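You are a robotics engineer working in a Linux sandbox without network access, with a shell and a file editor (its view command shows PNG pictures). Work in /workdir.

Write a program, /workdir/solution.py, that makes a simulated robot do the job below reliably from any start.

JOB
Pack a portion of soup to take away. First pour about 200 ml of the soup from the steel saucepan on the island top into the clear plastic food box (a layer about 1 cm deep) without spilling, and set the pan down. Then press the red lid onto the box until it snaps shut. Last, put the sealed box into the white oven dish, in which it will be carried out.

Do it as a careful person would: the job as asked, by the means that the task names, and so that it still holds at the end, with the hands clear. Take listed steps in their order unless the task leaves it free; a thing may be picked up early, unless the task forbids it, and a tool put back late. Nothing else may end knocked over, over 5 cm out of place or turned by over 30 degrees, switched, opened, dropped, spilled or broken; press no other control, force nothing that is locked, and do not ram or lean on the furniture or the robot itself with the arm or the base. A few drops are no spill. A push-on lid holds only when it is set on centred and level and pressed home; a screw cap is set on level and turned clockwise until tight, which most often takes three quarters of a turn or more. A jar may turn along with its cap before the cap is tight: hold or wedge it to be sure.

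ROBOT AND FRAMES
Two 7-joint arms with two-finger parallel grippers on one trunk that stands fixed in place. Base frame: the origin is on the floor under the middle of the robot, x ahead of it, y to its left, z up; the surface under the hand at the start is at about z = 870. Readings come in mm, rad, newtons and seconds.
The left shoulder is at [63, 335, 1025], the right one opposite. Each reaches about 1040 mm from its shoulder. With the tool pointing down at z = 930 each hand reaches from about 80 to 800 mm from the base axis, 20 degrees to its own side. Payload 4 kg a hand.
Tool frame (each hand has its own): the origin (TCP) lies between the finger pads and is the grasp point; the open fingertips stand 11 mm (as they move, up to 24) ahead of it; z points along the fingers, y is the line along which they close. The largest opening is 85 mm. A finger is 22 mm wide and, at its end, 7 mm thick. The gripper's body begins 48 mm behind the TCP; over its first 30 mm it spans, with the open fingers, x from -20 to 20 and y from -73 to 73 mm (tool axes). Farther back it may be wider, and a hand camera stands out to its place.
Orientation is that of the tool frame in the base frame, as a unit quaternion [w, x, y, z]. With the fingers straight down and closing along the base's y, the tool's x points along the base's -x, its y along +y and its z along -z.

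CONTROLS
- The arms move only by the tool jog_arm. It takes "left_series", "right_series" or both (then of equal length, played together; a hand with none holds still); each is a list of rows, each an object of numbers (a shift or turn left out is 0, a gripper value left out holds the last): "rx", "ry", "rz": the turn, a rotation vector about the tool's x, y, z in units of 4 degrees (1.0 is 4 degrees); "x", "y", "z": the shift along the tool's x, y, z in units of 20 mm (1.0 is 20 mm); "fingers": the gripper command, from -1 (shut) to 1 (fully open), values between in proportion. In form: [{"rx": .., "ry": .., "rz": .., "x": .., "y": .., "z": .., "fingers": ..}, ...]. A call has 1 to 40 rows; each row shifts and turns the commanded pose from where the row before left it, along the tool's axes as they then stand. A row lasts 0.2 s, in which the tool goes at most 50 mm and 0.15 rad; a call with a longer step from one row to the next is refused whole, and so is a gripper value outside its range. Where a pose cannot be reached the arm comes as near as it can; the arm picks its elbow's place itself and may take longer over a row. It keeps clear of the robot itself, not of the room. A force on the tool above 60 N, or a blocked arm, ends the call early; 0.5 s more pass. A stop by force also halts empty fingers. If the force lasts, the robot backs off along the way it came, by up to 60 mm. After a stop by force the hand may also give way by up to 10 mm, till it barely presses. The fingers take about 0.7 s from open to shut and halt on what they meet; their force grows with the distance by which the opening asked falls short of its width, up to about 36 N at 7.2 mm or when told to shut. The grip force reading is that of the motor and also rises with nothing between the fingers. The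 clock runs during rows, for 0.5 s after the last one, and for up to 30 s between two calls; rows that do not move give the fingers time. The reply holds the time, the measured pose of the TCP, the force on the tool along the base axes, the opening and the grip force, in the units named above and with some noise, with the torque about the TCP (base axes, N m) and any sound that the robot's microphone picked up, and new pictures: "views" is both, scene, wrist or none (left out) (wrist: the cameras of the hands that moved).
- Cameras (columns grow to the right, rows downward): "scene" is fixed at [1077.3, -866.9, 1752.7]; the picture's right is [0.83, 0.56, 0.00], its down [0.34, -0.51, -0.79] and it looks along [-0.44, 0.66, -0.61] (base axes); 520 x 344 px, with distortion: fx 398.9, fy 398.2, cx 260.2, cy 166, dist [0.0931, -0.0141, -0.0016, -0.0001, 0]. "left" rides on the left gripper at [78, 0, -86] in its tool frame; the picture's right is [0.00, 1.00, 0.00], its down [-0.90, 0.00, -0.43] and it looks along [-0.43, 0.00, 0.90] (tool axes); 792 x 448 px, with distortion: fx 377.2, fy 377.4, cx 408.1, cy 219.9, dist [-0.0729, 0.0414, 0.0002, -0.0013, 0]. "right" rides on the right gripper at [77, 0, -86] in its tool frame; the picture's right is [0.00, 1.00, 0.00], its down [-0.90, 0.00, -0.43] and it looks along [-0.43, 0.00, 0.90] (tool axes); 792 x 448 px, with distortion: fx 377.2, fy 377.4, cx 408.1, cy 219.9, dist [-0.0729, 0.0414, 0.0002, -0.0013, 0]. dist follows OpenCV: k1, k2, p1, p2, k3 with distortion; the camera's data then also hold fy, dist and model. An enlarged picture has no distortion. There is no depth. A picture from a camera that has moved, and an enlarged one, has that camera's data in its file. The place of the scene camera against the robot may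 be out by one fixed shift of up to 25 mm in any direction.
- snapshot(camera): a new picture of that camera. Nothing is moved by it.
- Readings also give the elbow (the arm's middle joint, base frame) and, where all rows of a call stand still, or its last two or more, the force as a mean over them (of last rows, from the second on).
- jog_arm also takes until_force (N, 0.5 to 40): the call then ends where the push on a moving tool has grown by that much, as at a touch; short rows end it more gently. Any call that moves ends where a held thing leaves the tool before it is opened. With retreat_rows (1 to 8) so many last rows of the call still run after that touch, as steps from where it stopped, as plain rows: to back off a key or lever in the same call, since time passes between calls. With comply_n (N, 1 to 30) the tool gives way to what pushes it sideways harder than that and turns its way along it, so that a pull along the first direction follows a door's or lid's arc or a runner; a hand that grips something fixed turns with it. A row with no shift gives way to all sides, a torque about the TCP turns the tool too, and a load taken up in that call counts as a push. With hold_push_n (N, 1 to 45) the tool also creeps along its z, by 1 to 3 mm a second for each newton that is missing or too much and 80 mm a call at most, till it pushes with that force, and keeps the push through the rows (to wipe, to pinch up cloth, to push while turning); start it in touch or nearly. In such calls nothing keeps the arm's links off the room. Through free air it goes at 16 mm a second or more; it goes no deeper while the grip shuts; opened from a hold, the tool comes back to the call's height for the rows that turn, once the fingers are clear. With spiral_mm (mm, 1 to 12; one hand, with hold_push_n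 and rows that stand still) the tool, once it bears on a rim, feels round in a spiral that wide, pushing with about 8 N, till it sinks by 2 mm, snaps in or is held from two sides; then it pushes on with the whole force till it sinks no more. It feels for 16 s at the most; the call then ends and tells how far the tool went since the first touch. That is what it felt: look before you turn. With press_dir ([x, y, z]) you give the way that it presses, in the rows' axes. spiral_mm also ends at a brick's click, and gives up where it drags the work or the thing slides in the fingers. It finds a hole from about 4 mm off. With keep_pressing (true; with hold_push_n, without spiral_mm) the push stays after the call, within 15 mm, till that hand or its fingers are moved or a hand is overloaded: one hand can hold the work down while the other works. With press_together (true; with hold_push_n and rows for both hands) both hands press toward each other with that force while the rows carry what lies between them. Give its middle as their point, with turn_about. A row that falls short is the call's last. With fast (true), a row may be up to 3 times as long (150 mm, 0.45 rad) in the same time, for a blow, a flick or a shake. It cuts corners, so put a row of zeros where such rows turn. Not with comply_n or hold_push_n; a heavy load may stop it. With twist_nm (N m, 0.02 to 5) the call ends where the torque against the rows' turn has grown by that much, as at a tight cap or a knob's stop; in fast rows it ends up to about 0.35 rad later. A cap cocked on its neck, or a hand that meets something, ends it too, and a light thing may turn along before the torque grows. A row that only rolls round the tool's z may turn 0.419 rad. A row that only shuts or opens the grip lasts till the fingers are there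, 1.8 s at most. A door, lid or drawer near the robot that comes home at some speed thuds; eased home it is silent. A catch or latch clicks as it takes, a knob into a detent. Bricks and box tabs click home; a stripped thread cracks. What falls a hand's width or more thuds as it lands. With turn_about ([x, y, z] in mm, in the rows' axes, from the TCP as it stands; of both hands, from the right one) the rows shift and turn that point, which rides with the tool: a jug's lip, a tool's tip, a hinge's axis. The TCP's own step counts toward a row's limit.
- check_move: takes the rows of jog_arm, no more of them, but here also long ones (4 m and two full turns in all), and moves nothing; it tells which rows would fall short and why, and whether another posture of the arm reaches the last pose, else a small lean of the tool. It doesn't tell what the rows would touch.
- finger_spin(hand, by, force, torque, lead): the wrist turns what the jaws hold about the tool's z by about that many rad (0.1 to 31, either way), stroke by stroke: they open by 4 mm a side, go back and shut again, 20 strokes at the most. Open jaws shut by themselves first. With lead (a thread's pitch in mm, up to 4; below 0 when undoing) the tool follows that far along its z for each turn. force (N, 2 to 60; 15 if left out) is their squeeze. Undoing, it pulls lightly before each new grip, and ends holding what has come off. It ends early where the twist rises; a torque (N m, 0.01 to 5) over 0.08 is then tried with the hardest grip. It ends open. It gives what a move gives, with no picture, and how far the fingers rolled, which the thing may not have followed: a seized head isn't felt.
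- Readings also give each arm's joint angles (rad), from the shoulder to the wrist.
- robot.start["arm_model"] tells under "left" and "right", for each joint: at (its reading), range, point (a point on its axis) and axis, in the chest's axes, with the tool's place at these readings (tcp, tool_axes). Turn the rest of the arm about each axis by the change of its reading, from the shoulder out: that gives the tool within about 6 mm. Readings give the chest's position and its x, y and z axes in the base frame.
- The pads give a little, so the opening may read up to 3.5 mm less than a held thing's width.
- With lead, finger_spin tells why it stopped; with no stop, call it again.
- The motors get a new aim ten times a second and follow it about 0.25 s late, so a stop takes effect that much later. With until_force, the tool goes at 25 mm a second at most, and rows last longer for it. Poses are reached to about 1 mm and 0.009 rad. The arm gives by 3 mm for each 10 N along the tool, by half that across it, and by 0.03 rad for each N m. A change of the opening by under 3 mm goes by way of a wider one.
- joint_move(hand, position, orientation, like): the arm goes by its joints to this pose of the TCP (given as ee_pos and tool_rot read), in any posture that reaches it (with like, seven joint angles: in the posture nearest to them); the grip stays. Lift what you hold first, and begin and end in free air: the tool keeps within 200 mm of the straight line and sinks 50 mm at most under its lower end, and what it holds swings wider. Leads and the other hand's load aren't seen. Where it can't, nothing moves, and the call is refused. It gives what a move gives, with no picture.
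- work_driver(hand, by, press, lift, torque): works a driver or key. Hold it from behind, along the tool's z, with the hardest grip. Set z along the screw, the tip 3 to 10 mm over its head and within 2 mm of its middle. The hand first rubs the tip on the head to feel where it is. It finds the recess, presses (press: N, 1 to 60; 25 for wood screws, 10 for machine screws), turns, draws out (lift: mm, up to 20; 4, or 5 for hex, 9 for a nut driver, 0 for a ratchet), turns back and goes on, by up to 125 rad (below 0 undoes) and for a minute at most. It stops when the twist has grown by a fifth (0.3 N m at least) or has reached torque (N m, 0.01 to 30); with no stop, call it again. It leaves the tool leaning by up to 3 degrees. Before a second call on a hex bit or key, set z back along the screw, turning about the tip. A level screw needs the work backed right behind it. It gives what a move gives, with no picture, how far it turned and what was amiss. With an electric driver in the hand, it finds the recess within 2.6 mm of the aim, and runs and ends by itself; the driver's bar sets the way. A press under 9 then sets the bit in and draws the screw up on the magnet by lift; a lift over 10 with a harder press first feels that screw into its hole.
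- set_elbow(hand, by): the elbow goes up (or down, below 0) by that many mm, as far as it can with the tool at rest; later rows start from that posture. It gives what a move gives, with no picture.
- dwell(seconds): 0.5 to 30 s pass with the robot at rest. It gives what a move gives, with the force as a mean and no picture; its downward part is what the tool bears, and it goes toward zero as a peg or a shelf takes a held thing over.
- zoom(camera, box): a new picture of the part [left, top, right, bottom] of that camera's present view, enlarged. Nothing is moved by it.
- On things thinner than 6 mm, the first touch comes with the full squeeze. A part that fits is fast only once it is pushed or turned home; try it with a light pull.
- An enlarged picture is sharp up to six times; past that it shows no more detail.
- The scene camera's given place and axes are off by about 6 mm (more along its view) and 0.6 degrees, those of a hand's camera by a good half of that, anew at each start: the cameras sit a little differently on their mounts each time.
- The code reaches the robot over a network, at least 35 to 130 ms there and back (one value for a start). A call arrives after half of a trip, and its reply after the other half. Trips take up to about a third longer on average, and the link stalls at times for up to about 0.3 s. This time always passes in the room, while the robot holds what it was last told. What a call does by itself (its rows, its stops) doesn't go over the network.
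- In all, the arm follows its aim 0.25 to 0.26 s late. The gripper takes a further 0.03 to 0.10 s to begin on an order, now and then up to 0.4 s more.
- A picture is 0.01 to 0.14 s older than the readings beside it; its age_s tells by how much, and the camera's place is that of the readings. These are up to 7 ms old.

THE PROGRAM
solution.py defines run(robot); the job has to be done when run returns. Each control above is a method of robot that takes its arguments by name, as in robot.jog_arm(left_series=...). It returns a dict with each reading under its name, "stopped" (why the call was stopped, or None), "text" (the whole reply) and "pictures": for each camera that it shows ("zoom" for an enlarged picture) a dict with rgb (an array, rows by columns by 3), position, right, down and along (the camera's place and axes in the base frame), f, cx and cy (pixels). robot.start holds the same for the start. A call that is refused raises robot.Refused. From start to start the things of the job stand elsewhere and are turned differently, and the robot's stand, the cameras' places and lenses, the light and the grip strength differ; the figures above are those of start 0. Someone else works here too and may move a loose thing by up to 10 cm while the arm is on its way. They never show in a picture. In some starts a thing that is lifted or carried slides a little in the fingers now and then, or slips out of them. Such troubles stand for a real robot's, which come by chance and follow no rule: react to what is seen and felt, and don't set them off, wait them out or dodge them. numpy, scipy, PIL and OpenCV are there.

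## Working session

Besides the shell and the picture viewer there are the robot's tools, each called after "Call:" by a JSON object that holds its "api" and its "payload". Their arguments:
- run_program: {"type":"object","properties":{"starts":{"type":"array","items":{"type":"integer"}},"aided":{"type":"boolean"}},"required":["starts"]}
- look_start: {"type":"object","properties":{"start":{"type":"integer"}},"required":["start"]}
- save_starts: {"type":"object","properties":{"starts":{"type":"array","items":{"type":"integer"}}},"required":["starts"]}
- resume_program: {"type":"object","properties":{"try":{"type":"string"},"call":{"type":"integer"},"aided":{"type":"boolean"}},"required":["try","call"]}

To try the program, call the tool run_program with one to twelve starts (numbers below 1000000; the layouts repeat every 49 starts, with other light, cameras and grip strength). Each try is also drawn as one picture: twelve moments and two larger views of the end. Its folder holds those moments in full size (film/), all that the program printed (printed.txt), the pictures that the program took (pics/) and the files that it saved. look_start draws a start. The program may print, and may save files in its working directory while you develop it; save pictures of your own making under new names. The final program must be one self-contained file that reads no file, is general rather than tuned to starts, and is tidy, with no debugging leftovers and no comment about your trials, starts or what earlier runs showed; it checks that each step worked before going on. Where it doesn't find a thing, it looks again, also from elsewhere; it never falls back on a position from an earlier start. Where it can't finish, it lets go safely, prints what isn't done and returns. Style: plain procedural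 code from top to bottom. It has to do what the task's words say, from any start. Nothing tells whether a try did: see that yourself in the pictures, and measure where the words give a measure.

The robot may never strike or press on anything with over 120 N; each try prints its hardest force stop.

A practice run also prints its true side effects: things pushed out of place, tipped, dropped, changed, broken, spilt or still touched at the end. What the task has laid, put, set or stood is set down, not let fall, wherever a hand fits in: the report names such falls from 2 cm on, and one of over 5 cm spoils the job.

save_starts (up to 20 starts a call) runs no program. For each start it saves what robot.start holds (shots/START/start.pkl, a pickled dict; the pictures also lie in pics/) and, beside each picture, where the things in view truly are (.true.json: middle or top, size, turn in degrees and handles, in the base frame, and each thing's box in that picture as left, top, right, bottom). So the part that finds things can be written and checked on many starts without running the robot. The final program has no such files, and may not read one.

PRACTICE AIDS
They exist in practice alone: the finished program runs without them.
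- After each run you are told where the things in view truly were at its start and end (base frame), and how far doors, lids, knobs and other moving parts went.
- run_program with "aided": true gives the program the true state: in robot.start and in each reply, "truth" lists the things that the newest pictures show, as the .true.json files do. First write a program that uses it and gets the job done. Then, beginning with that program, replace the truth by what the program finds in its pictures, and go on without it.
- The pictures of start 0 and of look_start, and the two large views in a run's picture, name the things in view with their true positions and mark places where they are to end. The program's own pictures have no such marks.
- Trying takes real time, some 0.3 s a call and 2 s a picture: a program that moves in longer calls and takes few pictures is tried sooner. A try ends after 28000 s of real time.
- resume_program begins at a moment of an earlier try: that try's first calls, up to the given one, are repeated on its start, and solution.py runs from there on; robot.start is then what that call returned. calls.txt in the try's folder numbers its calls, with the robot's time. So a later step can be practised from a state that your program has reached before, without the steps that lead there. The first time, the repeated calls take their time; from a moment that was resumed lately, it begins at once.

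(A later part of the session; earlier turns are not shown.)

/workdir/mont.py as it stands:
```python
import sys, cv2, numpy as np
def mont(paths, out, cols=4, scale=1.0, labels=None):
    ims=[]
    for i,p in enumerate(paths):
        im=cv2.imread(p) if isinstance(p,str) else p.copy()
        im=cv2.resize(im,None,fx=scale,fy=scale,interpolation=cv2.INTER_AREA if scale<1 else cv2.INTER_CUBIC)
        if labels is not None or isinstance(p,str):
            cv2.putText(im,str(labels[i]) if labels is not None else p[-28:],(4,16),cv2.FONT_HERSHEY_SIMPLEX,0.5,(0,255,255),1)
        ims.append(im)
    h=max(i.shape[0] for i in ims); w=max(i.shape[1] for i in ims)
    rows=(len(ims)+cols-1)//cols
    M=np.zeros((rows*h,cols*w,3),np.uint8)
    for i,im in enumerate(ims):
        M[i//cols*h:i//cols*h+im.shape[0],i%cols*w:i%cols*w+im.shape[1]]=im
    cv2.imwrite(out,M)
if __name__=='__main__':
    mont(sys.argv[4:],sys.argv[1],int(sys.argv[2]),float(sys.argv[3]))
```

```bash
cd /workdir && cat src/see.py vdev.py v1.py logs.py
```

```text
# ---------------------------------------------------------------- seeing

def trace(corners, step=6.0):
    """Evenly spaced points along a line, each with the level normal to its right."""
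    corners = np.array(corners, float)
    run = np.concatenate([[0], np.cumsum(norm(np.diff(corners, axis=0), axis=1))])
    points, ahead = (np.column_stack([np.interp(np.arange(1, run[-1] - 1, step) + more, run, axis) for axis in corners.T])
                     for more in (0, 0.5))
    normals = np.cross(ahead - points, UP)
    return np.stack([points, normals / norm(normals, axis=1, keepdims=True)], axis=1)


def ring(length, width, radius, height):
    """The trace of a level rectangle with round corners."""
    angles = np.radians(np.arange(0.5, 361))
    spokes = np.column_stack([np.cos(angles), np.sin(angles)])
    corners = np.sign(spokes) * [length / 2 - radius, width / 2 - radius] + radius * spokes
    return trace(np.column_stack([corners, np.full(len(corners), height)]))


def camera_pose(picture):
    pose = shift(*picture["position"])
    pose[:3, :3] = np.column_stack([picture["right"], picture["down"], picture["along"]])
    return pose


def straighten(picture):
    """A picture without distortion, and the matrix that projects the base frame into it."""
    lens = np.array([[picture["f"], 0, picture["cx"]], [0, picture.get("fy", picture["f"]), picture["cy"]], [0, 0, 1]])
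    image = np.float32(picture["rgb"])
    if picture.get("dist") is not None:
        size = image.shape[1::-1]
        maps = cv2.initUndistortRectifyMap(lens, np.array(picture["dist"]), None, lens, size, cv2.CV_32FC1)
        image = cv2.remap(image, *maps, cv2.INTER_CUBIC, borderMode=cv2.BORDER_REPLICATE)
    return {"image": image.clip(0, 255), "projection": lens @ inv(camera_pose(picture))[:3],
            "eye": np.array(picture["position"]), "focal": picture["f"]}


def sample(image, homogeneous):
    """The image's values at rows of projected points; NaN where they lie outside it."""
    depth = np.maximum(homogeneous[..., 2], 1e-3)
    columns, rows = (np.float32(homogeneous[..., k] / depth).clip(-9, 9999) for k in (0, 1))
    return cv2.remap(image, columns, rows, cv2.INTER_LINEAR, borderValue=(np.nan,) * 4)


PAN_RADIUS, PAN_HEIGHT = 89.0, 97.0
HANDLE = [trace([[-120, 10, 84], [-250, 10, 84]], 4), trace([[-250, -10, 84], [-120, -10, 84]], 4)]
EARS = [trace([[side * x, side * y, 58] for x, y in ((150, -64), (175, -44), (175, 44), (150, 64))]) for side in (1, -1)]
RIM = {"pan": ring(174, 174, 87, 96), "box": ring(170, 150, 23, 61), "dish": ring(292, 216, 31, 60), "lid": ring(185, 165, 28, 10)}
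EDGES = {"pan": np.vstack(HANDLE), "box": ring(154, 134, 17, 2), "dish": np.vstack(EARS), "lid": np.zeros((0, 2, 3))}
OUTLINE = {name: np.vstack([RIM[name], EDGES[name]])[:, 0] for name in RIM}


def redness(image):
    red, green, blue = np.moveaxis(image, -1, 0)
    return (red - green) / (red + green + 10)


def layers(view, pose, blur):
    """Log colours and redness, smoothed over about blur mm at the thing's distance."""
    sigma = max(0.6, blur * view["focal"] / norm(pose[:3, 3] - view["eye"]))
    image = cv2.GaussianBlur(view["image"], (0, 0), sigma)
    return np.dstack([np.log(image + 8), redness(image)])


def probe(view, image, poses, lines, offset):
    """The image's values on the lines, outside and inside of them, and ahead and behind along them, for each pose."""
    normals, tangents = lines[:, 1], np.cross(UP, lines[:, 1])
    points = np.vstack([lines[:, 0] + offset * way for way in (0, normals, -normals, tangents, -tangents)])
    matrices = view["projection"] @ poses
    values = sample(image, points @ matrices[:, :, :3].transpose(0, 2, 1) + matrices[:, None, :, 3])
    return values.reshape(len(poses), 5, len(lines), -1).swapaxes(0, 1)


def evidence(view, image, poses, name, rim, offset):
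    """For each pose and each point of the thing's lines, how well the picture bears it out (at most 1)."""
    on, outer, inner, ahead, behind = probe(view, image, poses, rim, offset)
    if name == "lid":
        return np.tanh((inner - outer)[..., 3] / 0.25)
    bright = lambda a, b: (2 * on - a - b)[..., 1:3].mean(-1)
    ridge = np.tanh((bright(outer, inner) - 0.5 * np.abs(bright(ahead, behind))) / 0.12)
    _, outer, inner, ahead, behind = probe(view, image, poses, EDGES[name], offset)
    across, along = norm((outer - inner)[..., :3], axis=-1), norm((ahead - behind)[..., :3], axis=-1)
    return np.hstack([ridge, 0.5 * np.tanh((across - along) / 0.25)])


def poses_of(values):
    poses = np.tile(np.eye(4), (len(values), 1, 1))
    poses[:, :3, :3] = Rotation.from_rotvec(values[:, 3:], degrees=True).as_matrix()
    poses[:, :3, 3] = values[:, :3]
    return poses


def fit(view, name, pose, spread, pivot=np.eye(4)):
    """The pose near the given one that the picture bears out best, and how well it does.

    spread tells how far it may be off along and about the thing's axes, taken at the pivot.
    """
    rim = RIM[name].copy()
    if name == "lid":
        toward = place(inv(pose), view["eye"]) - rim[:, 0]
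        facing = (toward * rim[:, 1]).sum(1) / norm(toward, axis=1)
        rim[:, 0, 2] = np.where(facing > 0, 0, 12)
        rim = rim[(facing < 0.1) | (np.abs(rim[:, 0, 1]) > 35)]
    random = np.random.default_rng(0)
    mean, root = np.zeros(6), np.eye(6)
    for offset in (6.0, 4.0, 2.5):
        image = layers(view, pose, 0.4 * offset)
        for _ in range(4):
            values = mean + random.normal(size=(300, 6)) @ root
            poses = pose @ pivot @ poses_of(values * spread) @ inv(pivot)
            scores = np.nan_to_num(evidence(view, image, poses, name, rim, offset)).mean(1) - 0.002 * (values ** 2).sum(1)
            best = values[np.argsort(-scores)[:30]]
            mean = best.mean(0)
            root = np.linalg.cholesky(np.cov(best.T) * 1.3 + np.eye(6) * 1e-4).T
        root = np.linalg.cholesky(root.T @ root + np.eye(6) * 0.01).T
    pose = pose @ pivot @ poses_of(mean[None] * spread)[0] @ inv(pivot)
    support = evidence(view, image, pose[None], name, rim, offset)[0]
    return pose, np.nansum(support) / max(np.isfinite(support).sum(), 0.4 * len(support))


def candidates(view, name, height, centre, span):
    """Level poses at that height over the table whose outline matches the picture's edges, the best first."""
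    cell = 3.0
    steps = np.arange(-span, span, cell)
    lines = np.vstack([RIM[name], EDGES[name]]) if name != "box" else RIM[name]
    plane = standing(*centre, 0, height + RIM[name][0, 0, 2])
    grid = np.dstack([*np.meshgrid(steps, steps), np.zeros((len(steps),) * 2), np.ones((len(steps),) * 2)])
    top = sample(layers(view, plane, 1.2), grid @ (view["projection"] @ plane).T)
    top = top[..., 3:] if name == "lid" else top[..., :3]
    slope = np.nan_to_num(np.gradient(top, axis=1) + 1j * np.gradient(top, axis=0))
    real, imaginary, power = (cv2.GaussianBlur(np.float32(part.sum(2)), (0, 0), 1.2)
                              for part in ((slope ** 2).real, (slope ** 2).imag, np.abs(slope) ** 2))
    floor = 0.03 ** 2 if name == "lid" else 0.02 ** 2
    real, imaginary = real / (power + floor), imaginary / (power + floor)
    reach = int(norm(lines[:, 0, :2], axis=1).max() / cell) + 2
    yaws = np.arange(0, 360 if name == "pan" else 180, 5)
    scores = []
    for yaw in yaws:
        points, normals = ((lines[:, k, 0] + 1j * lines[:, k, 1]) * np.exp(1j * np.radians(yaw)) for k in (0, 1))
        kernel = np.zeros((2 * reach + 1,) * 2, complex)
        np.add.at(kernel, (np.rint(points.imag / cell + reach).astype(int), np.rint(points.real / cell + reach).astype(int)),
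                  normals ** 2 / len(lines))
        scores.append(sum(cv2.filter2D(part, -1, np.float32(weights), borderType=cv2.BORDER_CONSTANT)
                          for part, weights in ((real, kernel.real), (imaginary, kernel.imag))))
    best, turned = np.max(scores, axis=0), np.argmax(scores, axis=0)
    rows, columns = np.nonzero((best == cv2.dilate(best, np.ones((5, 5)))) & (best > 0.15))
    return [(standing(centre[0] + steps[c], centre[1] + steps[r], yaws[turned[r, c]], height), best[r, c])
            for r, c in sorted(zip(rows, columns), key=lambda peak: -best[peak])]
import pickle,glob,json,sys,time
exec(open('/workdir/src/core.py').read()); exec(open('/workdir/src/see.py').read())
from logs import logs
from mont import mont
np.set_printoptions(precision=1, suppress=True, linewidth=200)
TN={'pan':'saucepan','box':'food box','lid':'lid','dish':'oven dish'}
def truth(d,name,near=None):
    t=d['truth'][TN[name]]; c=np.array(t['centre'],float)
    if name=='pan':
        v=np.array(t['handles'][0])-c; u=v[:2]/norm(v[:2]); yaw=bearing(-u)
        if t['tilt']<1: yaw=t['yaw']+180; tilt=0
        else: tilt=np.degrees(np.arctan2(v[2],norm(v[:2])))-18.2
        return shift(*c)@turn(z=yaw)@turn(y=tilt)@shift(83,0,-48.5)
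    yaw=t['yaw']+180
    if near is not None: yaw=yaw_of(near)+wrap(yaw-yaw_of(near),180)
    if name=='lid':
        tilt=turn(y=-3.7 if abs(wrap(yaw-t['yaw']))>90 else 3.7) if c[2]<890 and t['tilt']>2 else np.eye(4)
        return shift(*c)@turn(z=yaw)@tilt@shift(z=-8.5)
    return standing(c[0],c[1],yaw)
def unroll(view,pose,tr,W=15,s=3):
    offs=np.arange(-W,W,1/s)
    n=len(tr); k=np.arange(0,n-1,0.125); P=np.stack([np.interp(k,np.arange(n),tr.reshape(n,6)[:,j]) for j in range(6)],1)
    pts=P[None,:,:3]+offs[::-1,None,None]*P[None,:,3:]
    M=view['projection']@pose
    im=np.nan_to_num(sample(view['image'],pts@M[:,:3].T+M[:,3]))
    im=(im*1.35).clip(0,255).astype(np.uint8)[...,::-1].copy(); im[W*s,::12]=(0,255,0); im[-1]=0
    return im
exec(open('vdev.py').read())
def err(p,t,name):
    e=inv(t)@p; return f"{(p-t)[:3,3]} yaw {wrap(yaw_of(e),360 if name=='pan' else 180):.1f}"
for name in sys.argv[1:]:
  for d in logs('pick '+name,'*','hand'):
    if d['guess'] is None: continue
    v=straighten(d['pic']); t=truth(d,name); t0=time.time()
    c=candidates(v,name,t[2,3]-TABLE,t[:2,3],330); t1=time.time()
    out=f"{d['f']} {name} "
    for p,s in c[:3]:
        p2,q=fit(v,name,p,[4,4,0,0,0,3] if name!='lid' else [4,4,4,3,3,3]); out+=f"| {s:.2f} q{q:.2f} {err(p2,t,name) if distance(p2,t)<20 else '-'} "
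    print(out,f'{t1-t0:.1f} {time.time()-t1:.1f}')
import pickle,glob
def logs(tag,runs='*',cam=None):
    out=[]
    for f in sorted(glob.glob(f'/workdir/runs/{runs}/log*.pkl')):
        if f.split('/')[-2]<'036': continue
        d=pickle.load(open(f,'rb'))
        if d['tag'].startswith(tag) and (cam is None or (d['camera']=='scene')==(cam=='scene')): d['f']=f.split('runs/')[1].replace('_start','s').replace('/log','-')[:-4]; out.append(d)
    return out
```

```bash
cd /workdir && sed -n 1,420p src/job.py
```

```text
# ---------------------------------------------------------------- looking about

def by_nearness(pose):
    return sorted(HANDS, key=lambda hand: norm(shoulder(hand) - pose[:3, 3]))


def hand_points(poses):
    """Points along the hand, from the fingers to the wrist, at each of the tool poses."""
    return np.vstack([place(pose, [[0, 0, z] for z in (0, -100, -200, -300)]) for pose in poses])


def take_view(robot, hand, thing, azimuths, elevations, reach, busy=()):
    """Aims a hand's camera at a thing, keeping away from the tool poses that the other hand will be busy in.

    Azimuths and elevations are listed from best to worst.
    """
    target = shift(*thing[:2, 3], TABLE + 50)
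    poses, costs = [], []
    for i, azimuth in enumerate(azimuths):
        for j, elevation in enumerate(elevations):
            for roll in (-90, 90):
                camera = target @ turn(z=azimuth) @ turn(y=90 - elevation) @ shift(z=reach) @ turn(x=180) @ turn(z=roll) @ turn(x=-6)
                pose = camera @ inv(NOW["mounts"][hand])
                gap = cdist(hand_points([pose]), hand_points(busy)).min() if len(busy) else np.inf
                poses.append([pose])
                costs.append(0.04 * i + 0.2 * j + max(0, 260 - gap) / 50)
    scores, postures = rate_paths(hand, poses)
    set_fingers(robot, hand, 85)
    for k in np.argsort(np.array(costs) - scores)[:12]:
        if scores[k] > 0 and swing(robot, hand, poses[k][0], postures[k]):
            return True
    return False


def view_from_above(robot, thing, reach=400):
    """The hand that has come to look down on the thing, or None."""
    for hand in by_nearness(thing):
        park(robot, OTHER[hand])
        inward = bearing(shoulder(hand) - thing[:3, 3])
        if take_view(robot, hand, thing, inward + np.array([0, 30, -30, 60, -60, 90, -90]), (80, 65, 50), reach):
            return hand
    return None


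def watch(robot, hand, thing, azimuth, busy):
    """Sets a hand to look at a thing from the side while the other hand works on it."""
    park(robot, OTHER[hand])
    azimuths = azimuth + np.array([0, 25, -25, 50, -50, 75, -75, 100, -100, 125, -125])
    if not take_view(robot, hand, thing, azimuths, (45, 55), 460, busy):
        raise RuntimeError("the box cannot be watched")


def likely_places(robot, name):
    """Where the thing was last seen, then what the scene camera shows, then what the hands see from high up."""
    if name in SEEN:
        yield SEEN[name]
    for hand in HANDS:
        park(robot, hand)
    yield from pick_out(robot, "scene", name)
    for angle, radius in ((0, 550), (-45, 600), (45, 550), (0, 850), (35, 900), (-35, 900), (70, 800), (-70, 700)):
        hand = view_from_above(robot, turn(z=angle) @ shift(radius), 580)
        if hand is not None:
            yield from pick_out(robot, hand, name)


def find(robot, name):
    """The pose of a thing, measured from close above."""
    for guess in likely_places(robot, name):
        for _ in range(3):
            hand = view_from_above(robot, guess)
            seen = [] if hand is None else pick_out(robot, hand, name, guess)
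            if not seen:
                break
            if norm((seen[0] - guess)[:2, 3]) < 70:
                SEEN[name] = seen[0]
                FOOTING.append(seen[0][:2, 3])
                return seen[0]
            guess = seen[0]
    raise RuntimeError(f"the {name} was not found")


def close_in(robot, hand, name, pose, grasp, heights, joints):
    """Brings the hand down over its grasp on a thing, looking at each height. None if the thing has gone."""
    if not swing(robot, hand, shift(z=heights[0]) @ pose @ grasp, joints):
        return None
    for height in heights:
        if not move(robot, hand, [shift(z=height) @ pose @ grasp]):
            return None
        seen = measure(robot, hand, name, pose)
        if seen is None or not alike(seen, pose, 25, 12):
            return None
        pose = seen
    return pose


def pinch(robot, hand, grasp):
    """Lowers the fingers to a grasp and shuts them. False if they came down on something too early."""
    if move(robot, hand, [shift(z=30) @ grasp], step=20):
        touch_down(robot, hand, 36, 1.5)
        if tool_pose(hand)[2, 3] < grasp[2, 3] + 5:
            return set_fingers(robot, hand, 0) < 32
    return False


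def slide(robot, name, pose, goal, grasps):
    """Pinches a thing from above and slides it over the table to the goal."""
    paths = [[shift(z=130) @ pose @ grasp] + [way @ grasp for way in [pose, *glide(pose, goal, 6)]] for grasp in grasps]
    found = best_path(HANDS, paths, np.zeros(len(paths)))
    if found is None:
        raise RuntimeError(f"the {name} cannot be moved to where it is needed")
    hand, grasp = found[0], grasps[found[1]]
    DBG(f"slide {name} {hand} grasp {found[1]}")
    park(robot, OTHER[hand])
    set_fingers(robot, hand, 40)
    seen = close_in(robot, hand, name, pose, grasp, (130,), found[2])
    if seen is not None and pinch(robot, hand, seen @ grasp):
        held = inv(seen) @ tool_pose(hand)
        route = glide(seen, seen @ inv(pose) @ goal, 24)
        move(robot, hand, [way @ held for way in route], step=8, angle=4)
        DBG(f"slid w {opening(hand)} F {NOW[hand + '_contact_force']} {NOW['stopped']}")
        SEEN[name] = tool_pose(hand) @ inv(held)
    set_fingers(robot, hand, 40)
    rise(robot, hand, 200)


def gap_to(name, points):
    """How far each point is from the outline of a thing."""
    return cdist(points, place(SEEN[name], OUTLINE[name])).min(1)


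def can_slide(pose, goal, others):
    """Whether the box stays clear of the other things, and between places where things have stood on the table."""
    swept = np.vstack([place(way, OUTLINE["lid"]) for way in glide(pose, goal, 8)[2:]])
    swept[:, 2] = TABLE + 55
    hull = cv2.convexHull(np.float32(FOOTING))
    return (cv2.pointPolygonTest(hull, goal[:2, 3].tolist(), True) > -20
            and all(gap_to(name, swept).min() > (45 if name != "dish" else 12) for name in others))


def nearby(pose, lengths):
    return [shift(*turn(z=angle)[:3, 0] * length) @ pose for length in lengths for angle in range(0, 360, 30)]


# ---------------------------------------------------------------- pouring

def pan_grasp():
    """The hand slants down over the handle, so that the back of the hand bears on the handle's tail."""
    return shift(-118, 0, 64.4) @ turn(y=-39) @ turn(z=180) @ DOWN


def tipped(spot, heading, tilt, clearance):
    """The pan tipped forward, with its lip over a spot and its lowest edge that high over the table."""
    height = clearance + PAN_HEIGHT * np.cos(np.radians(tilt))
    return standing(*spot, heading, height) @ turn(y=tilt) @ shift(-PAN_RADIUS, 0, -PAN_HEIGHT)


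def raised(pan, tilt, clearance):
    return tipped(place(pan, [PAN_RADIUS, 0, PAN_HEIGHT])[:2], yaw_of(pan), tilt, clearance)


def over_box(box, heading, tilt):
    return tipped(place(standing(*box[:2, 3], heading), [-15, 0, 0])[:2], heading, tilt, POUR_CLEARANCE)


def way_to_box(pan, box, heading, steps):
    start = raised(pan, CARRY_TILT, POUR_CLEARANCE)
    return [start, *glide(start, over_box(box, heading, CARRY_TILT), steps)]


def pour_path(pan, box, heading):
    """The tool's poses from over the pan to its steepest tilt over the box."""
    poses = [shift(z=130) @ pan, pan, *way_to_box(pan, box, heading, 4), over_box(box, heading, 35), over_box(box, heading, 51)]
    return [pose @ pan_grasp() for pose in poses]


def plan_pour(pan, box, twists):
    """The hand, how far the pan must first be turned, the heading to pour in and the first posture, or None."""
    options, paths, costs = [], [], []
    for twist in twists:
        for swerve in np.arange(-140, 141, 20):
            heading = yaw_of(pan) + twist + swerve
            options.append((twist, heading))
            paths.append(pour_path(pan @ turn(z=twist), box, heading))
            sideways = abs(wrap(heading - bearing(box[:3, 3] - pan[:3, 3])))
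            costs.append(abs(twist) / 500 + abs(swerve) / 700 + sideways / 500)
    for hand in by_nearness(pan):
        found = best_path([hand], paths, costs, 0.08 if len(twists) == 1 else 0.15)
        if found is not None:
            return hand, *options[found[1]], found[2]
    return None


def arrange_for_pouring(robot, pan, box):
    """Turns the pan's handle toward the arm, or where that isn't enough, draws the box nearer."""
    twists = np.arange(-160, 161, 20)
    plan = plan_pour(pan, box, twists)
    if plan is not None:
        DBG(f"twist pan by {plan[1]}")
        grasps = [turn(z=angle) @ shift(PAN_RADIUS - 2, 0, PAN_HEIGHT + 8) @ turn(z=side) @ DOWN
                  for angle in range(-120, 121, 30) for side in (-90, 90)]
        return slide(robot, "pan", pan, pan @ turn(z=plan[1]), grasps)
    find(robot, "lid"), find(robot, "dish")
    grasps = [turn(z=side) @ shift(0, BOX_SIZE[side % 180 == 0] / 2 - 4, BOX_SIZE[2] + 8) @ turn(z=flip) @ DOWN
              for side in (0, 90, 180, 270) for flip in (0, 180)]
    arm = shift(*shoulder(by_nearness(pan)[0]))
    for goal in nearby(box, (70, 120, 170, 220)):
        if distance(goal, arm) < distance(box, arm) - 50 and can_slide(box, goal, ("pan", "lid", "dish")):
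            if plan_pour(pan, goal, twists) is not None:
                DBG(f"draw box {(goal-box)[:2,3]}")
                return slide(robot, "box", box, goal, grasps)
    raise RuntimeError("the pan cannot be brought to the box")


def pan_in_hand(robot, hand, hold):
    """How the pan now lies in the hand, or None if it has left it."""
    if opening(hand) < 8 or NOW[hand + "_contact_force"][2] > -3:
        return None
    return in_hand(robot, hand, "pan", hold)


def carry_pan(robot, hand, hold, poses, step=15.0):
    move(robot, hand, [pose @ inv(hold) for pose in poses], step=step, angle=2.5, rest=2)
    return pan_in_hand(robot, hand, hold)


def lift_pan(robot, hand, pan):
    """Grips the handle and lifts. Returns how the pan lies in the hand, or None."""
    grasp = pan @ pan_grasp()
    move(robot, hand, [shift(z=14) @ grasp], step=20)
    if not touch_down(robot, hand, 30, 2) or tool_pose(hand)[2, 3] > grasp[2, 3] + 9:
        return None
    if not 12 < set_fingers(robot, hand, 0) < 32:
        return None
    hold = in_hand(robot, hand, "pan", inv(tool_pose(hand)) @ pan)
    return carry_pan(robot, hand, hold, [raised(pan, 4, 50)], step=6)


def set_pan_down(robot, hand, hold, home):
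    """Brings the pan back to its place and stands it on the table."""
    for poses in (glide(tool_pose(hand) @ hold, raised(home, CARRY_TILT, POUR_CLEARANCE), 8), [raised(home, 1, 25)]):
        hold = carry_pan(robot, hand, hold, poses)
        if hold is None:
            return
    touch_down(robot, hand, 60, load(robot, hand, 1) - 1.5)


def dose(robot, hand, hold, box, heading, scale):
    """Tips the pan over the box till it has lost the portion's weight. Returns how it then lies in the hand."""
    if "full" not in scale:
        scale["full"] = load(robot, hand, 8)
    tilt = 32.0
    for _ in range(5):
        poured = scale["poured"]
        while poured < PORTION - 0.12 and tilt < 62:
            move(robot, hand, [over_box(box, heading, tilt) @ inv(hold)], angle=2.5, rest=6)
            poured = scale["full"] + NOW.get(hand + "_mean force", NOW[hand + "_contact_force"])[2]
            before, hold = hold, pan_in_hand(robot, hand, hold)
            if hold is None:
                return None
            DBG(f"   tilt {tilt:.1f} poured {poured:.2f}")
            if not alike(hold, before, 8, 2):
                break
            tilt += np.clip(PORTION - poured - 0.3, 0.2, 1.5)
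        hold = carry_pan(robot, hand, hold, glide(tool_pose(hand) @ hold, over_box(box, heading, WEIGH_TILT), 6))
        if hold is None:
            return None
        scale["poured"] = scale["full"] - load(robot, hand, 6)
        if scale["poured"] > PORTION - 0.2:
            break
        tilt -= 3
    return hold


def pour_soup(robot):
    scale = {"poured": 0.0}
    for _ in range(10):
        box, pan = find(robot, "box"), find(robot, "pan")
        plan = plan_pour(pan, box, [0])
        if plan is None:
            arrange_for_pouring(robot, pan, box)
            continue
        hand, _, heading, joints = plan
        DBG(f"plan {hand} heading {heading:.0f} pan yaw {yaw_of(pan):.0f} {joints.round(2)}")
        watch(robot, OTHER[hand], box, heading, pour_path(pan, box, heading))
        set_fingers(robot, hand, 60)
        pan = close_in(robot, hand, "pan", pan, pan_grasp(), (130, 50), joints)
        hold = None if pan is None else lift_pan(robot, hand, pan)
        if hold is not None:
            hold = carry_pan(robot, hand, hold, way_to_box(pan, box, heading, 8))
        for _ in range(4):
            box = None if hold is None else measure(robot, OTHER[hand], "box", box)
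            if box is None:
                break
            if alike(tool_pose(hand) @ hold, over_box(box, heading, WEIGH_TILT), 10, 3):
                SEEN["box"] = box
                hold = dose(robot, hand, hold, box, heading, scale)
                DBG(f"dosed {scale}")
                break
            hold = carry_pan(robot, hand, hold, [over_box(box, heading, WEIGH_TILT)])
        if hold is not None:
            set_pan_down(robot, hand, hold, pan)
        set_fingers(robot, hand, 60)
        rise(robot, hand, 220)
        if scale["poured"] > PORTION - 0.2:
            return
    raise RuntimeError("the portion could not be poured")


# ---------------------------------------------------------------- the lid

def ridge_grasp(side, flip, lean=0.0):
    """A pinch on the middle of the ridge of one of the lid's long sides. The hand leans along the ridge."""
    cos, sin = np.cos(np.radians(lean)), np.sin(np.radians(lean))
    return (turn(z=side) @ shift(0, LID_SIZE[1] / 2 - 6.3, LID_PANEL) @ turn(z=flip)
            @ shift(22 * sin - 9 * np.sign(lean) * cos, 0, 22 * cos + 9 * abs(sin) + 1.5) @ turn(y=lean) @ DOWN)


def hooked(seat, out, tilt, up=1.0):
    """The lid over its seat with one corner low, on the side away from the hand, and drawn out past the box."""
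    corner = shift(82, -72, 8)
    return seat @ shift(out, -out, up) @ corner @ turn(tilt, tilt) @ inv(corner)


def plan_lid(lid, box):
    """The hand, the lid and the box with their y toward the pinch, the grasp and the first posture."""
    options, paths, costs = [], [], []
    for start in (lid, lid @ turn(z=180)):
        for end in (box, box @ turn(z=180)):
            for flip in (0, 180):
                for lean in (0, 20, -20):
                    seat, grasp = end @ shift(z=LID_SEAT), ridge_grasp(0, flip, lean)
                    route = [shift(z=150) @ start, start, *glide(shift(z=100) @ start, shift(z=70) @ seat, 4), seat]
                    options.append((start, end, grasp))
                    paths.append([pose @ grasp for pose in route])
                    costs.append(abs(lean) / 40 + abs(wrap(yaw_of(seat) - yaw_of(start))) / 900)
    found = best_path(HANDS, paths, costs)
    if found is None:
        raise RuntimeError("the lid cannot be brought to the box")
    return found[0], *options[found[1]], found[2], paths[found[1]]


def seat_lid(robot, hand, hold, box):
    """Hooks a corner of the held lid over the box's rim and lays it flat. Returns its pose if it then lies home."""
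    helper = OTHER[hand]
    for _ in range(4):
        start = tool_pose(hand) @ hold
        above = standing(*start[:2, 3], yaw_of(start), LID_SEAT + 50)
        route = [above, *glide(above, box @ shift(z=LID_SEAT + 70), 6)]
        move(robot, hand, [pose @ inv(hold) for pose in route], step=20, angle=5)
        seen = measure(robot, helper, "box", box)
        if opening(hand) < 8 or seen is None:
            return None
        box = SEEN["box"] = seen
        seat = box @ shift(z=LID_SEAT)
        move(robot, hand, [hooked(seat, 7, 4.5, 22) @ inv(hold)], step=15, rest=3)
        lid = measure(robot, helper, "lid", tool_pose(hand) @ hold, held=True)
        if lid is None:
            return None
        hold = inv(tool_pose(hand)) @ lid
        route = [hooked(seat, 7, 4.5, 15), hooked(seat, 7, 4.5), *[hooked(seat, -7 - k, 4.5 - 0.75 * k) for k in range(7)]]
        move(robot, hand, [pose @ inv(hold) for pose in route], step=3)
        touch_down(robot, hand, 8, 2.5)
        lid = tool_pose(hand) @ hold
        DBG(f"lid height {lid[2, 3] - TABLE:.1f} tcp {tool_pose(hand)[2, 3]:.1f}")
        if opening(hand) > 8 and lid[2, 3] < TABLE + LID_SEAT + 3:
            return lid
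    return None


def press_lid(robot, lid):
    """Presses the middle of the lid with shut fingers till it snaps home."""
    middle = place(lid, [0, 0, LID_PANEL])
    leans = [(lean, toward, spin) for lean in (0, 20, 40, 55) for toward in (-30, 0, 30) for spin in (0, 90, 180, 270)]
    poses = [shift(*middle) @ turn(z=bearing(middle) + toward) @ turn(y=-lean) @ shift(z=24) @ turn(z=spin) @ DOWN
             for lean, toward, spin in leans]
    found = best_path(HANDS, [[shift(z=130) @ pose, pose] for pose in poses], [lean / 50 for lean, _, _ in leans])
    if found is None:
        raise RuntimeError("the lid is out of reach")
    hand, pose = found[0], poses[found[1]]
    park(robot, OTHER[hand])
    set_fingers(robot, hand, 0)
    if swing(robot, hand, shift(z=130) @ pose, found[2]) and move(robot, hand, [shift(z=25) @ pose]):
        if touch_down(robot, hand, 38, 2):
            DBG(f"press from {tool_pose(hand)[2, 3]:.1f}")
            for _ in range(8):
                move(robot, hand, [shift(z=-2.9) @ tool_pose(hand)])
                if NOW[hand + "_contact_force"][2] > (12 if NOW["sealed"] else 35):
                    break
            DBG(f"pressed to {tool_pose(hand)[2, 3]:.1f} F {NOW[hand + '_contact_force']}")
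    rise(robot, hand, 200)


def put_lid_on(robot, lid, box):
    """Takes the lid by its ridge and seats it on the box. Returns its pose there, or None."""
    hand, lid, box, grasp, joints, path = plan_lid(lid, box)
    DBG(f"lid plan {hand} {joints.round(2)}")
    watch(robot, OTHER[hand], box, yaw_of(box) - 90, path)
    set_fingers(robot, hand, 34)
    lid = close_in(robot, hand, "lid", lid, grasp, (150, 70), joints)
    seated = None
    if lid is not None and pinch(robot, hand, lid @ grasp) and 9 < opening(hand) < 15:
        seated = seat_lid(robot, hand, inv(grasp), box)
        if seated is None and opening(hand) > 8:
            move(robot, hand, [shift(z=100) @ lid @ grasp, shift(z=10) @ lid @ grasp], step=20, angle=5)
            touch_down(robot, hand, 20, 1.5)
        move(robot, hand, [shift(z=1.5) @ tool_pose(hand)])
    set_fingers(robot, hand, 34)
    rise(robot, hand, 200)
    return seated


def seal_box(robot):
    for _ in range(6):
        lid = find(robot, "lid")
        on_box = lid[2, 3] > TABLE + 35
        if on_box and lid[2, 2] > 0.99:
            press_lid(robot, lid)
        if not NOW["sealed"]:
```

```bash
cd /workdir && sed -n 420,600p src/job.py; cat build.sh mont.py plantest.py; ls runs | tail -30
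```

```text
        if not NOW["sealed"]:
            seated = put_lid_on(robot, lid, SEEN["box"] if on_box else find(robot, "box"))
            if seated is not None:
                SEEN["lid"] = seated
                press_lid(robot, seated)
        if NOW["sealed"]:
            return
    raise RuntimeError("the lid did not snap shut")


# ---------------------------------------------------------------- into the dish

def edge_grasp(flip):
    """The hand comes in almost level and clamps the lid's edge between its ridge and the foot of its skirt."""
    return shift(0, LID_SIZE[1] / 2 - 12, 17) @ turn(x=-63) @ DOWN @ shift(0, 10.15, -13.9) @ turn(z=flip)


def sloped(lid):
    """The sealed box tipped away from the hand, about the far edge of its foot."""
    edge = shift(0, -68, -LID_SEAT)
    return lid @ edge @ turn(x=6) @ inv(edge)


def way_to_dish(lid, goal, steps):
    start, end = (standing(*pose[:2, 3], yaw_of(pose), LID_SEAT + BOX_CARRY) for pose in (lid, goal))
    return [start, *glide(start, end, steps)]


def room_to_clamp(lid):
    """Whether the hand can come in at the lid's +y edge without touching the pan or the dish."""
    balls = np.array([[0, 0, -50, 75], [70, 0, -90, 55], [-70, 0, -90, 55], [0, 0, -130, 70], [0, 0, -220, 65]])
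    centres = place(lid @ shift(y=20) @ edge_grasp(0), balls[:, :3])
    return all((gap_to(name, centres) > balls[:, 3]).all() for name in ("pan", "dish"))


def plan_packing(starts, dish, least):
    """The hand, the lid's pose to start from and its pose in the dish, the grasp and the first posture, or None."""
    spots = [turn(z=side) @ shift(along, -6) for side in (0, 180) for along in (0, -30, 30)]
    spots += [turn(z=side) @ shift(0, back) for side in (90, 270) for back in (-30, 0, 25)]
    options, paths, costs = [], [], []
    for start in filter(room_to_clamp, [lid @ turn(z=side) for lid in starts for side in (0, 180)]):
        for number, spot in enumerate(spots):
            goal = dish @ shift(z=DISH_FLOOR + LID_SEAT) @ spot
            route = [start @ shift(0, 30, 140), start @ shift(y=30), start, *way_to_dish(start, goal, 4), sloped(goal)]
            for flip in (0, 180):
                options.append((start, goal, edge_grasp(flip)))
                paths.append([pose @ edge_grasp(flip) for pose in route])
                costs.append(abs(wrap(yaw_of(start) - yaw_of(SEEN["lid"]), 180)) / 400 + 0.15 * (number >= 6)
                             + 0.05 * (number % 3) + abs(wrap(yaw_of(goal) - yaw_of(start))) / 900)
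    found = best_path(HANDS, paths, costs, least) if paths else None
    return None if found is None else (found[0], *options[found[1]], found[2])


def arrange_for_packing(robot, lid, dish):
    """Turns and slides the sealed box till a hand can get at one of its long edges."""
    for spot in [lid, *nearby(lid, (60, 120))]:
        starts = [spot @ turn(z=twist) for twist in range(-75, 91, 15)]
        plan = plan_packing([start for start in starts if can_slide(lid, start, ("pan", "dish"))], dish, 0.2)
        if plan is not None:
            twist = wrap(yaw_of(plan[1]) - yaw_of(lid), 180)
            DBG(f"arrange box {(spot-lid)[:2,3]} twist {twist:.0f}")
            grasps = [ridge_grasp(side, flip) for side in (0, 180) for flip in (0, 180)]
            return slide(robot, "lid", lid, spot @ turn(z=twist), grasps)
    raise RuntimeError("no hand can take the box to the dish")


def lift_box(robot, hand, lid, grasp):
    """Clamps the lid's edge and lifts. Returns how the lid lies in the hand if the box hangs well from it."""
    if not move(robot, hand, [lid @ shift(0, 30, 25) @ grasp, lid @ shift(y=30) @ grasp], step=20, until_force=8.0):
        return None
    move(robot, hand, [lid @ shift(y=-8) @ grasp], step=5, rest=2)
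    width = set_fingers(robot, hand, 0)
    DBG(f"clamped {width}")
    if not 15 < width < 28:
        return None
    move(robot, hand, [shift(z=30) @ tool_pose(hand)], step=4)
    weight = load(robot, hand, 2)
    hold = in_hand(robot, hand, "lid", inv(grasp))
    DBG(f"box weight {weight:.2f} w {opening(hand)} {NOW[hand + '_torque']} sag {rotation_between(inv(grasp), hold)}")
    if weight > 3.0 and alike(hold, inv(grasp), 25, 9):
        return hold
    move(robot, hand, [lid @ shift(y=-8) @ grasp], step=6)
    return None


def lower_box(robot, hand, hold, goal):
    """Lowers the box till its far edge stands. False if it comes to rest on something higher."""
    move(robot, hand, [shift(z=75) @ sloped(goal) @ inv(hold)], step=10, angle=2)
    touch_down(robot, hand, 90, 1.5)
    height = (tool_pose(hand) @ hold - sloped(goal))[2, 3]
    DBG(f"box touched at {height:.1f} {NOW['stopped']}")
    return height < 22


def release_box(robot, hand):
    """Lets the near edge down on the lower finger, then draws that out level, so as not to pry at the lid."""
    set_fingers(robot, hand, opening(hand) + 7)
    if touch_down(robot, hand, 13, 3):
        DBG("hand on rim")
        move(robot, hand, [shift(z=2.5) @ tool_pose(hand)])
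    back = -tool_pose(hand)[:3, 2] * [1, 1, 0]
    move(robot, hand, [shift(*26 * back / norm(back)) @ tool_pose(hand)], step=2)
    DBG(f"released F {NOW[hand + '_contact_force']} {NOW['stopped']}")
    rise(robot, hand, 200)


def carry_box(robot, hand, hold, lid, goal):
    """Takes the held box into the dish, or back to where it stood if it doesn't go in."""
    for end in (goal, lid):
        route = way_to_dish(tool_pose(hand) @ hold, end, 8)
        arrived = move(robot, hand, [pose @ inv(hold) for pose in route], step=15, angle=3)
        if opening(hand) < 12:
            return rise(robot, hand, 200)
        hold = in_hand(robot, hand, "lid", hold)
        DBG(f"carried {arrived} {NOW['stopped']} w {opening(hand)}")
        SEEN["lid"] = end
        if (arrived or end is lid) and lower_box(robot, hand, hold, end):
            break
    release_box(robot, hand)


def in_dish(lid, dish):
    inside = inv(dish) @ lid
    return abs(inside[0, 3]) < 75 and abs(inside[1, 3]) < 35


def pack_box(robot):
    for _ in range(10):
        if not NOW["sealed"]:
            seal_box(robot)
        lid, dish = find(robot, "lid"), find(robot, "dish")
        if in_dish(lid, dish):
            DBG(f"in dish {(inv(dish) @ lid)[:3, 3]} {rotation_between(dish, lid)}")
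            return
        plan = plan_packing([lid], dish, 0.1)
        if plan is None:
            arrange_for_packing(robot, lid, dish)
            continue
        hand, start, goal, grasp, joints = plan
        DBG(f"pack plan {hand} goal {(inv(dish) @ goal)[:2, 3]} {yaw_of(inv(dish) @ goal):.0f} {joints.round(2)}")
        park(robot, OTHER[hand])
        set_fingers(robot, hand, 45)
        start = close_in(robot, hand, "lid", start, shift(y=30) @ grasp, (140, 60), joints)
        if start is None:
            continue
        hold = lift_box(robot, hand, start, grasp)
        if hold is None:
            release_box(robot, hand)
        else:
            carry_box(robot, hand, hold, start, goal)
    raise RuntimeError("the box could not be put into the dish")


def run(robot):
    note(robot.start)
    NOW["mounts"] = {hand: inv(tool_pose(hand)) @ camera_pose(robot.start["pictures"][hand]) for hand in HANDS}
    steps = [(pour_soup, "pouring the soup"), (seal_box, "sealing the box"), (pack_box, "putting the box into the dish")]
    for number, (step, _) in enumerate(steps):
        try:
            step(robot)
        except (RuntimeError, robot.Refused) as trouble:
            print(f"Not done: {', '.join(name for _, name in steps[number:])} ({trouble}).")
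            break
    for hand in HANDS:
        park(robot, hand)
#!/bin/bash
cd /workdir; f=""; for n in "$@"; do f="$f src/$n.py"; done; cat $f > solution.py; python3 -m py_compile solution.py
import sys, cv2, numpy as np
def mont(paths, out, cols=4, scale=1.0, labels=None):
    ims=[]
    for i,p in enumerate(paths):
        im=cv2.imread(p) if isinstance(p,str) else p.copy()
        im=cv2.resize(im,None,fx=scale,fy=scale,interpolation=cv2.INTER_AREA if scale<1 else cv2.INTER_CUBIC)
        if labels is not None or isinstance(p,str):
            cv2.putText(im,str(labels[i]) if labels is not None else p[-28:],(4,16),cv2.FONT_HERSHEY_SIMPLEX,0.5,(0,255,255),1)
        ims.append(im)
    h=max(i.shape[0] for i in ims); w=max(i.shape[1] for i in ims)
    rows=(len(ims)+cols-1)//cols
    M=np.zeros((rows*h,cols*w,3),np.uint8)
    for i,im in enumerate(ims):
        M[i//cols*h:i//cols*h+im.shape[0],i%cols*w:i%cols*w+im.shape[1]]=im
    cv2.imwrite(out,M)
if __name__=='__main__':
    mont(sys.argv[4:],sys.argv[1],int(sys.argv[2]),float(sys.argv[3]))
import sys,time,json,pickle
exec(open('solution.py').read())
what=sys.argv[1]
def find(r,n): return SEEN[n]
def DBG(s):
    global out; out+=s+'; '
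def slide(robot,name,pose,goal,grasps):
    paths = [[shift(z=130) @ pose @ grasp] + [way @ grasp for way in [pose, *glide(pose, goal, 6)]] for grasp in grasps]
    f=best_path(HANDS, paths, np.zeros(len(paths)))
    DBG('SLIDE IMPOSSIBLE' if f is None else f[0][0]); SEEN[name]=goal
for i in (list(map(int,sys.argv[2:])) or range(49)):
    s=pickle.load(open(f'shots/{i}/start.pkl','rb')); note(s)
    for t in json.load(open(f'shots/{i}/pics/000_scene.true.json'))['things']: TRUTH[t['name']]=t
    for n in ('pan','box','lid','dish'): SEEN[n]=true_pose(n)
    FOOTING[:]=[SEEN[n][:2,3] for n in SEEN]
    t0=time.time(); out=f'{i} '
    try:
        for k in range(4):
            p=plan_pour(SEEN['pan'],SEEN['box'],[0])
            if p: break
            arrange_for_pouring(None,SEEN['pan'],SEEN['box'])
        out+=f'pour {p[0][0]} {wrap(p[2]):.0f} | '
        p=plan_lid(SEEN['lid'],SEEN['box']); out+=f'lid {p[0][0]} {np.degrees(np.arccos(-p[3][2,2])):.0f} | '
        SEEN['lid']=SEEN['box']@shift(z=52); dish=SEEN['dish']
        for k in range(4):
            p=plan_packing([SEEN['lid']],dish,0.1)
            if p: break
            arrange_for_packing(None,SEEN['lid'],dish)
        out+=f"pack {p[0][0]} {wrap(yaw_of(p[1])-90):.0f}>{wrap(yaw_of(p[2])-90):.0f} {'AB'[round(yaw_of(inv(dish)@p[2])/90)%2]}"
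    except RuntimeError as e: out+='FAIL '+str(e)
    print(out,f'({time.time()-t0:.0f})',flush=True)
022_start3
022_start4
022_start5
022_start6
022_start7
023_start2
024_start2
024_start9
025_start2
026_start2
027_start2
028_start2
029_start2
030_start2
031_start2
032_start2
033_start2
034_start2
035_start2
036_start2
036_start21
036_start25
036_start7
037_start2
038_start0
038_start16
038_start21
038_start25
038_start38
038_start8
```

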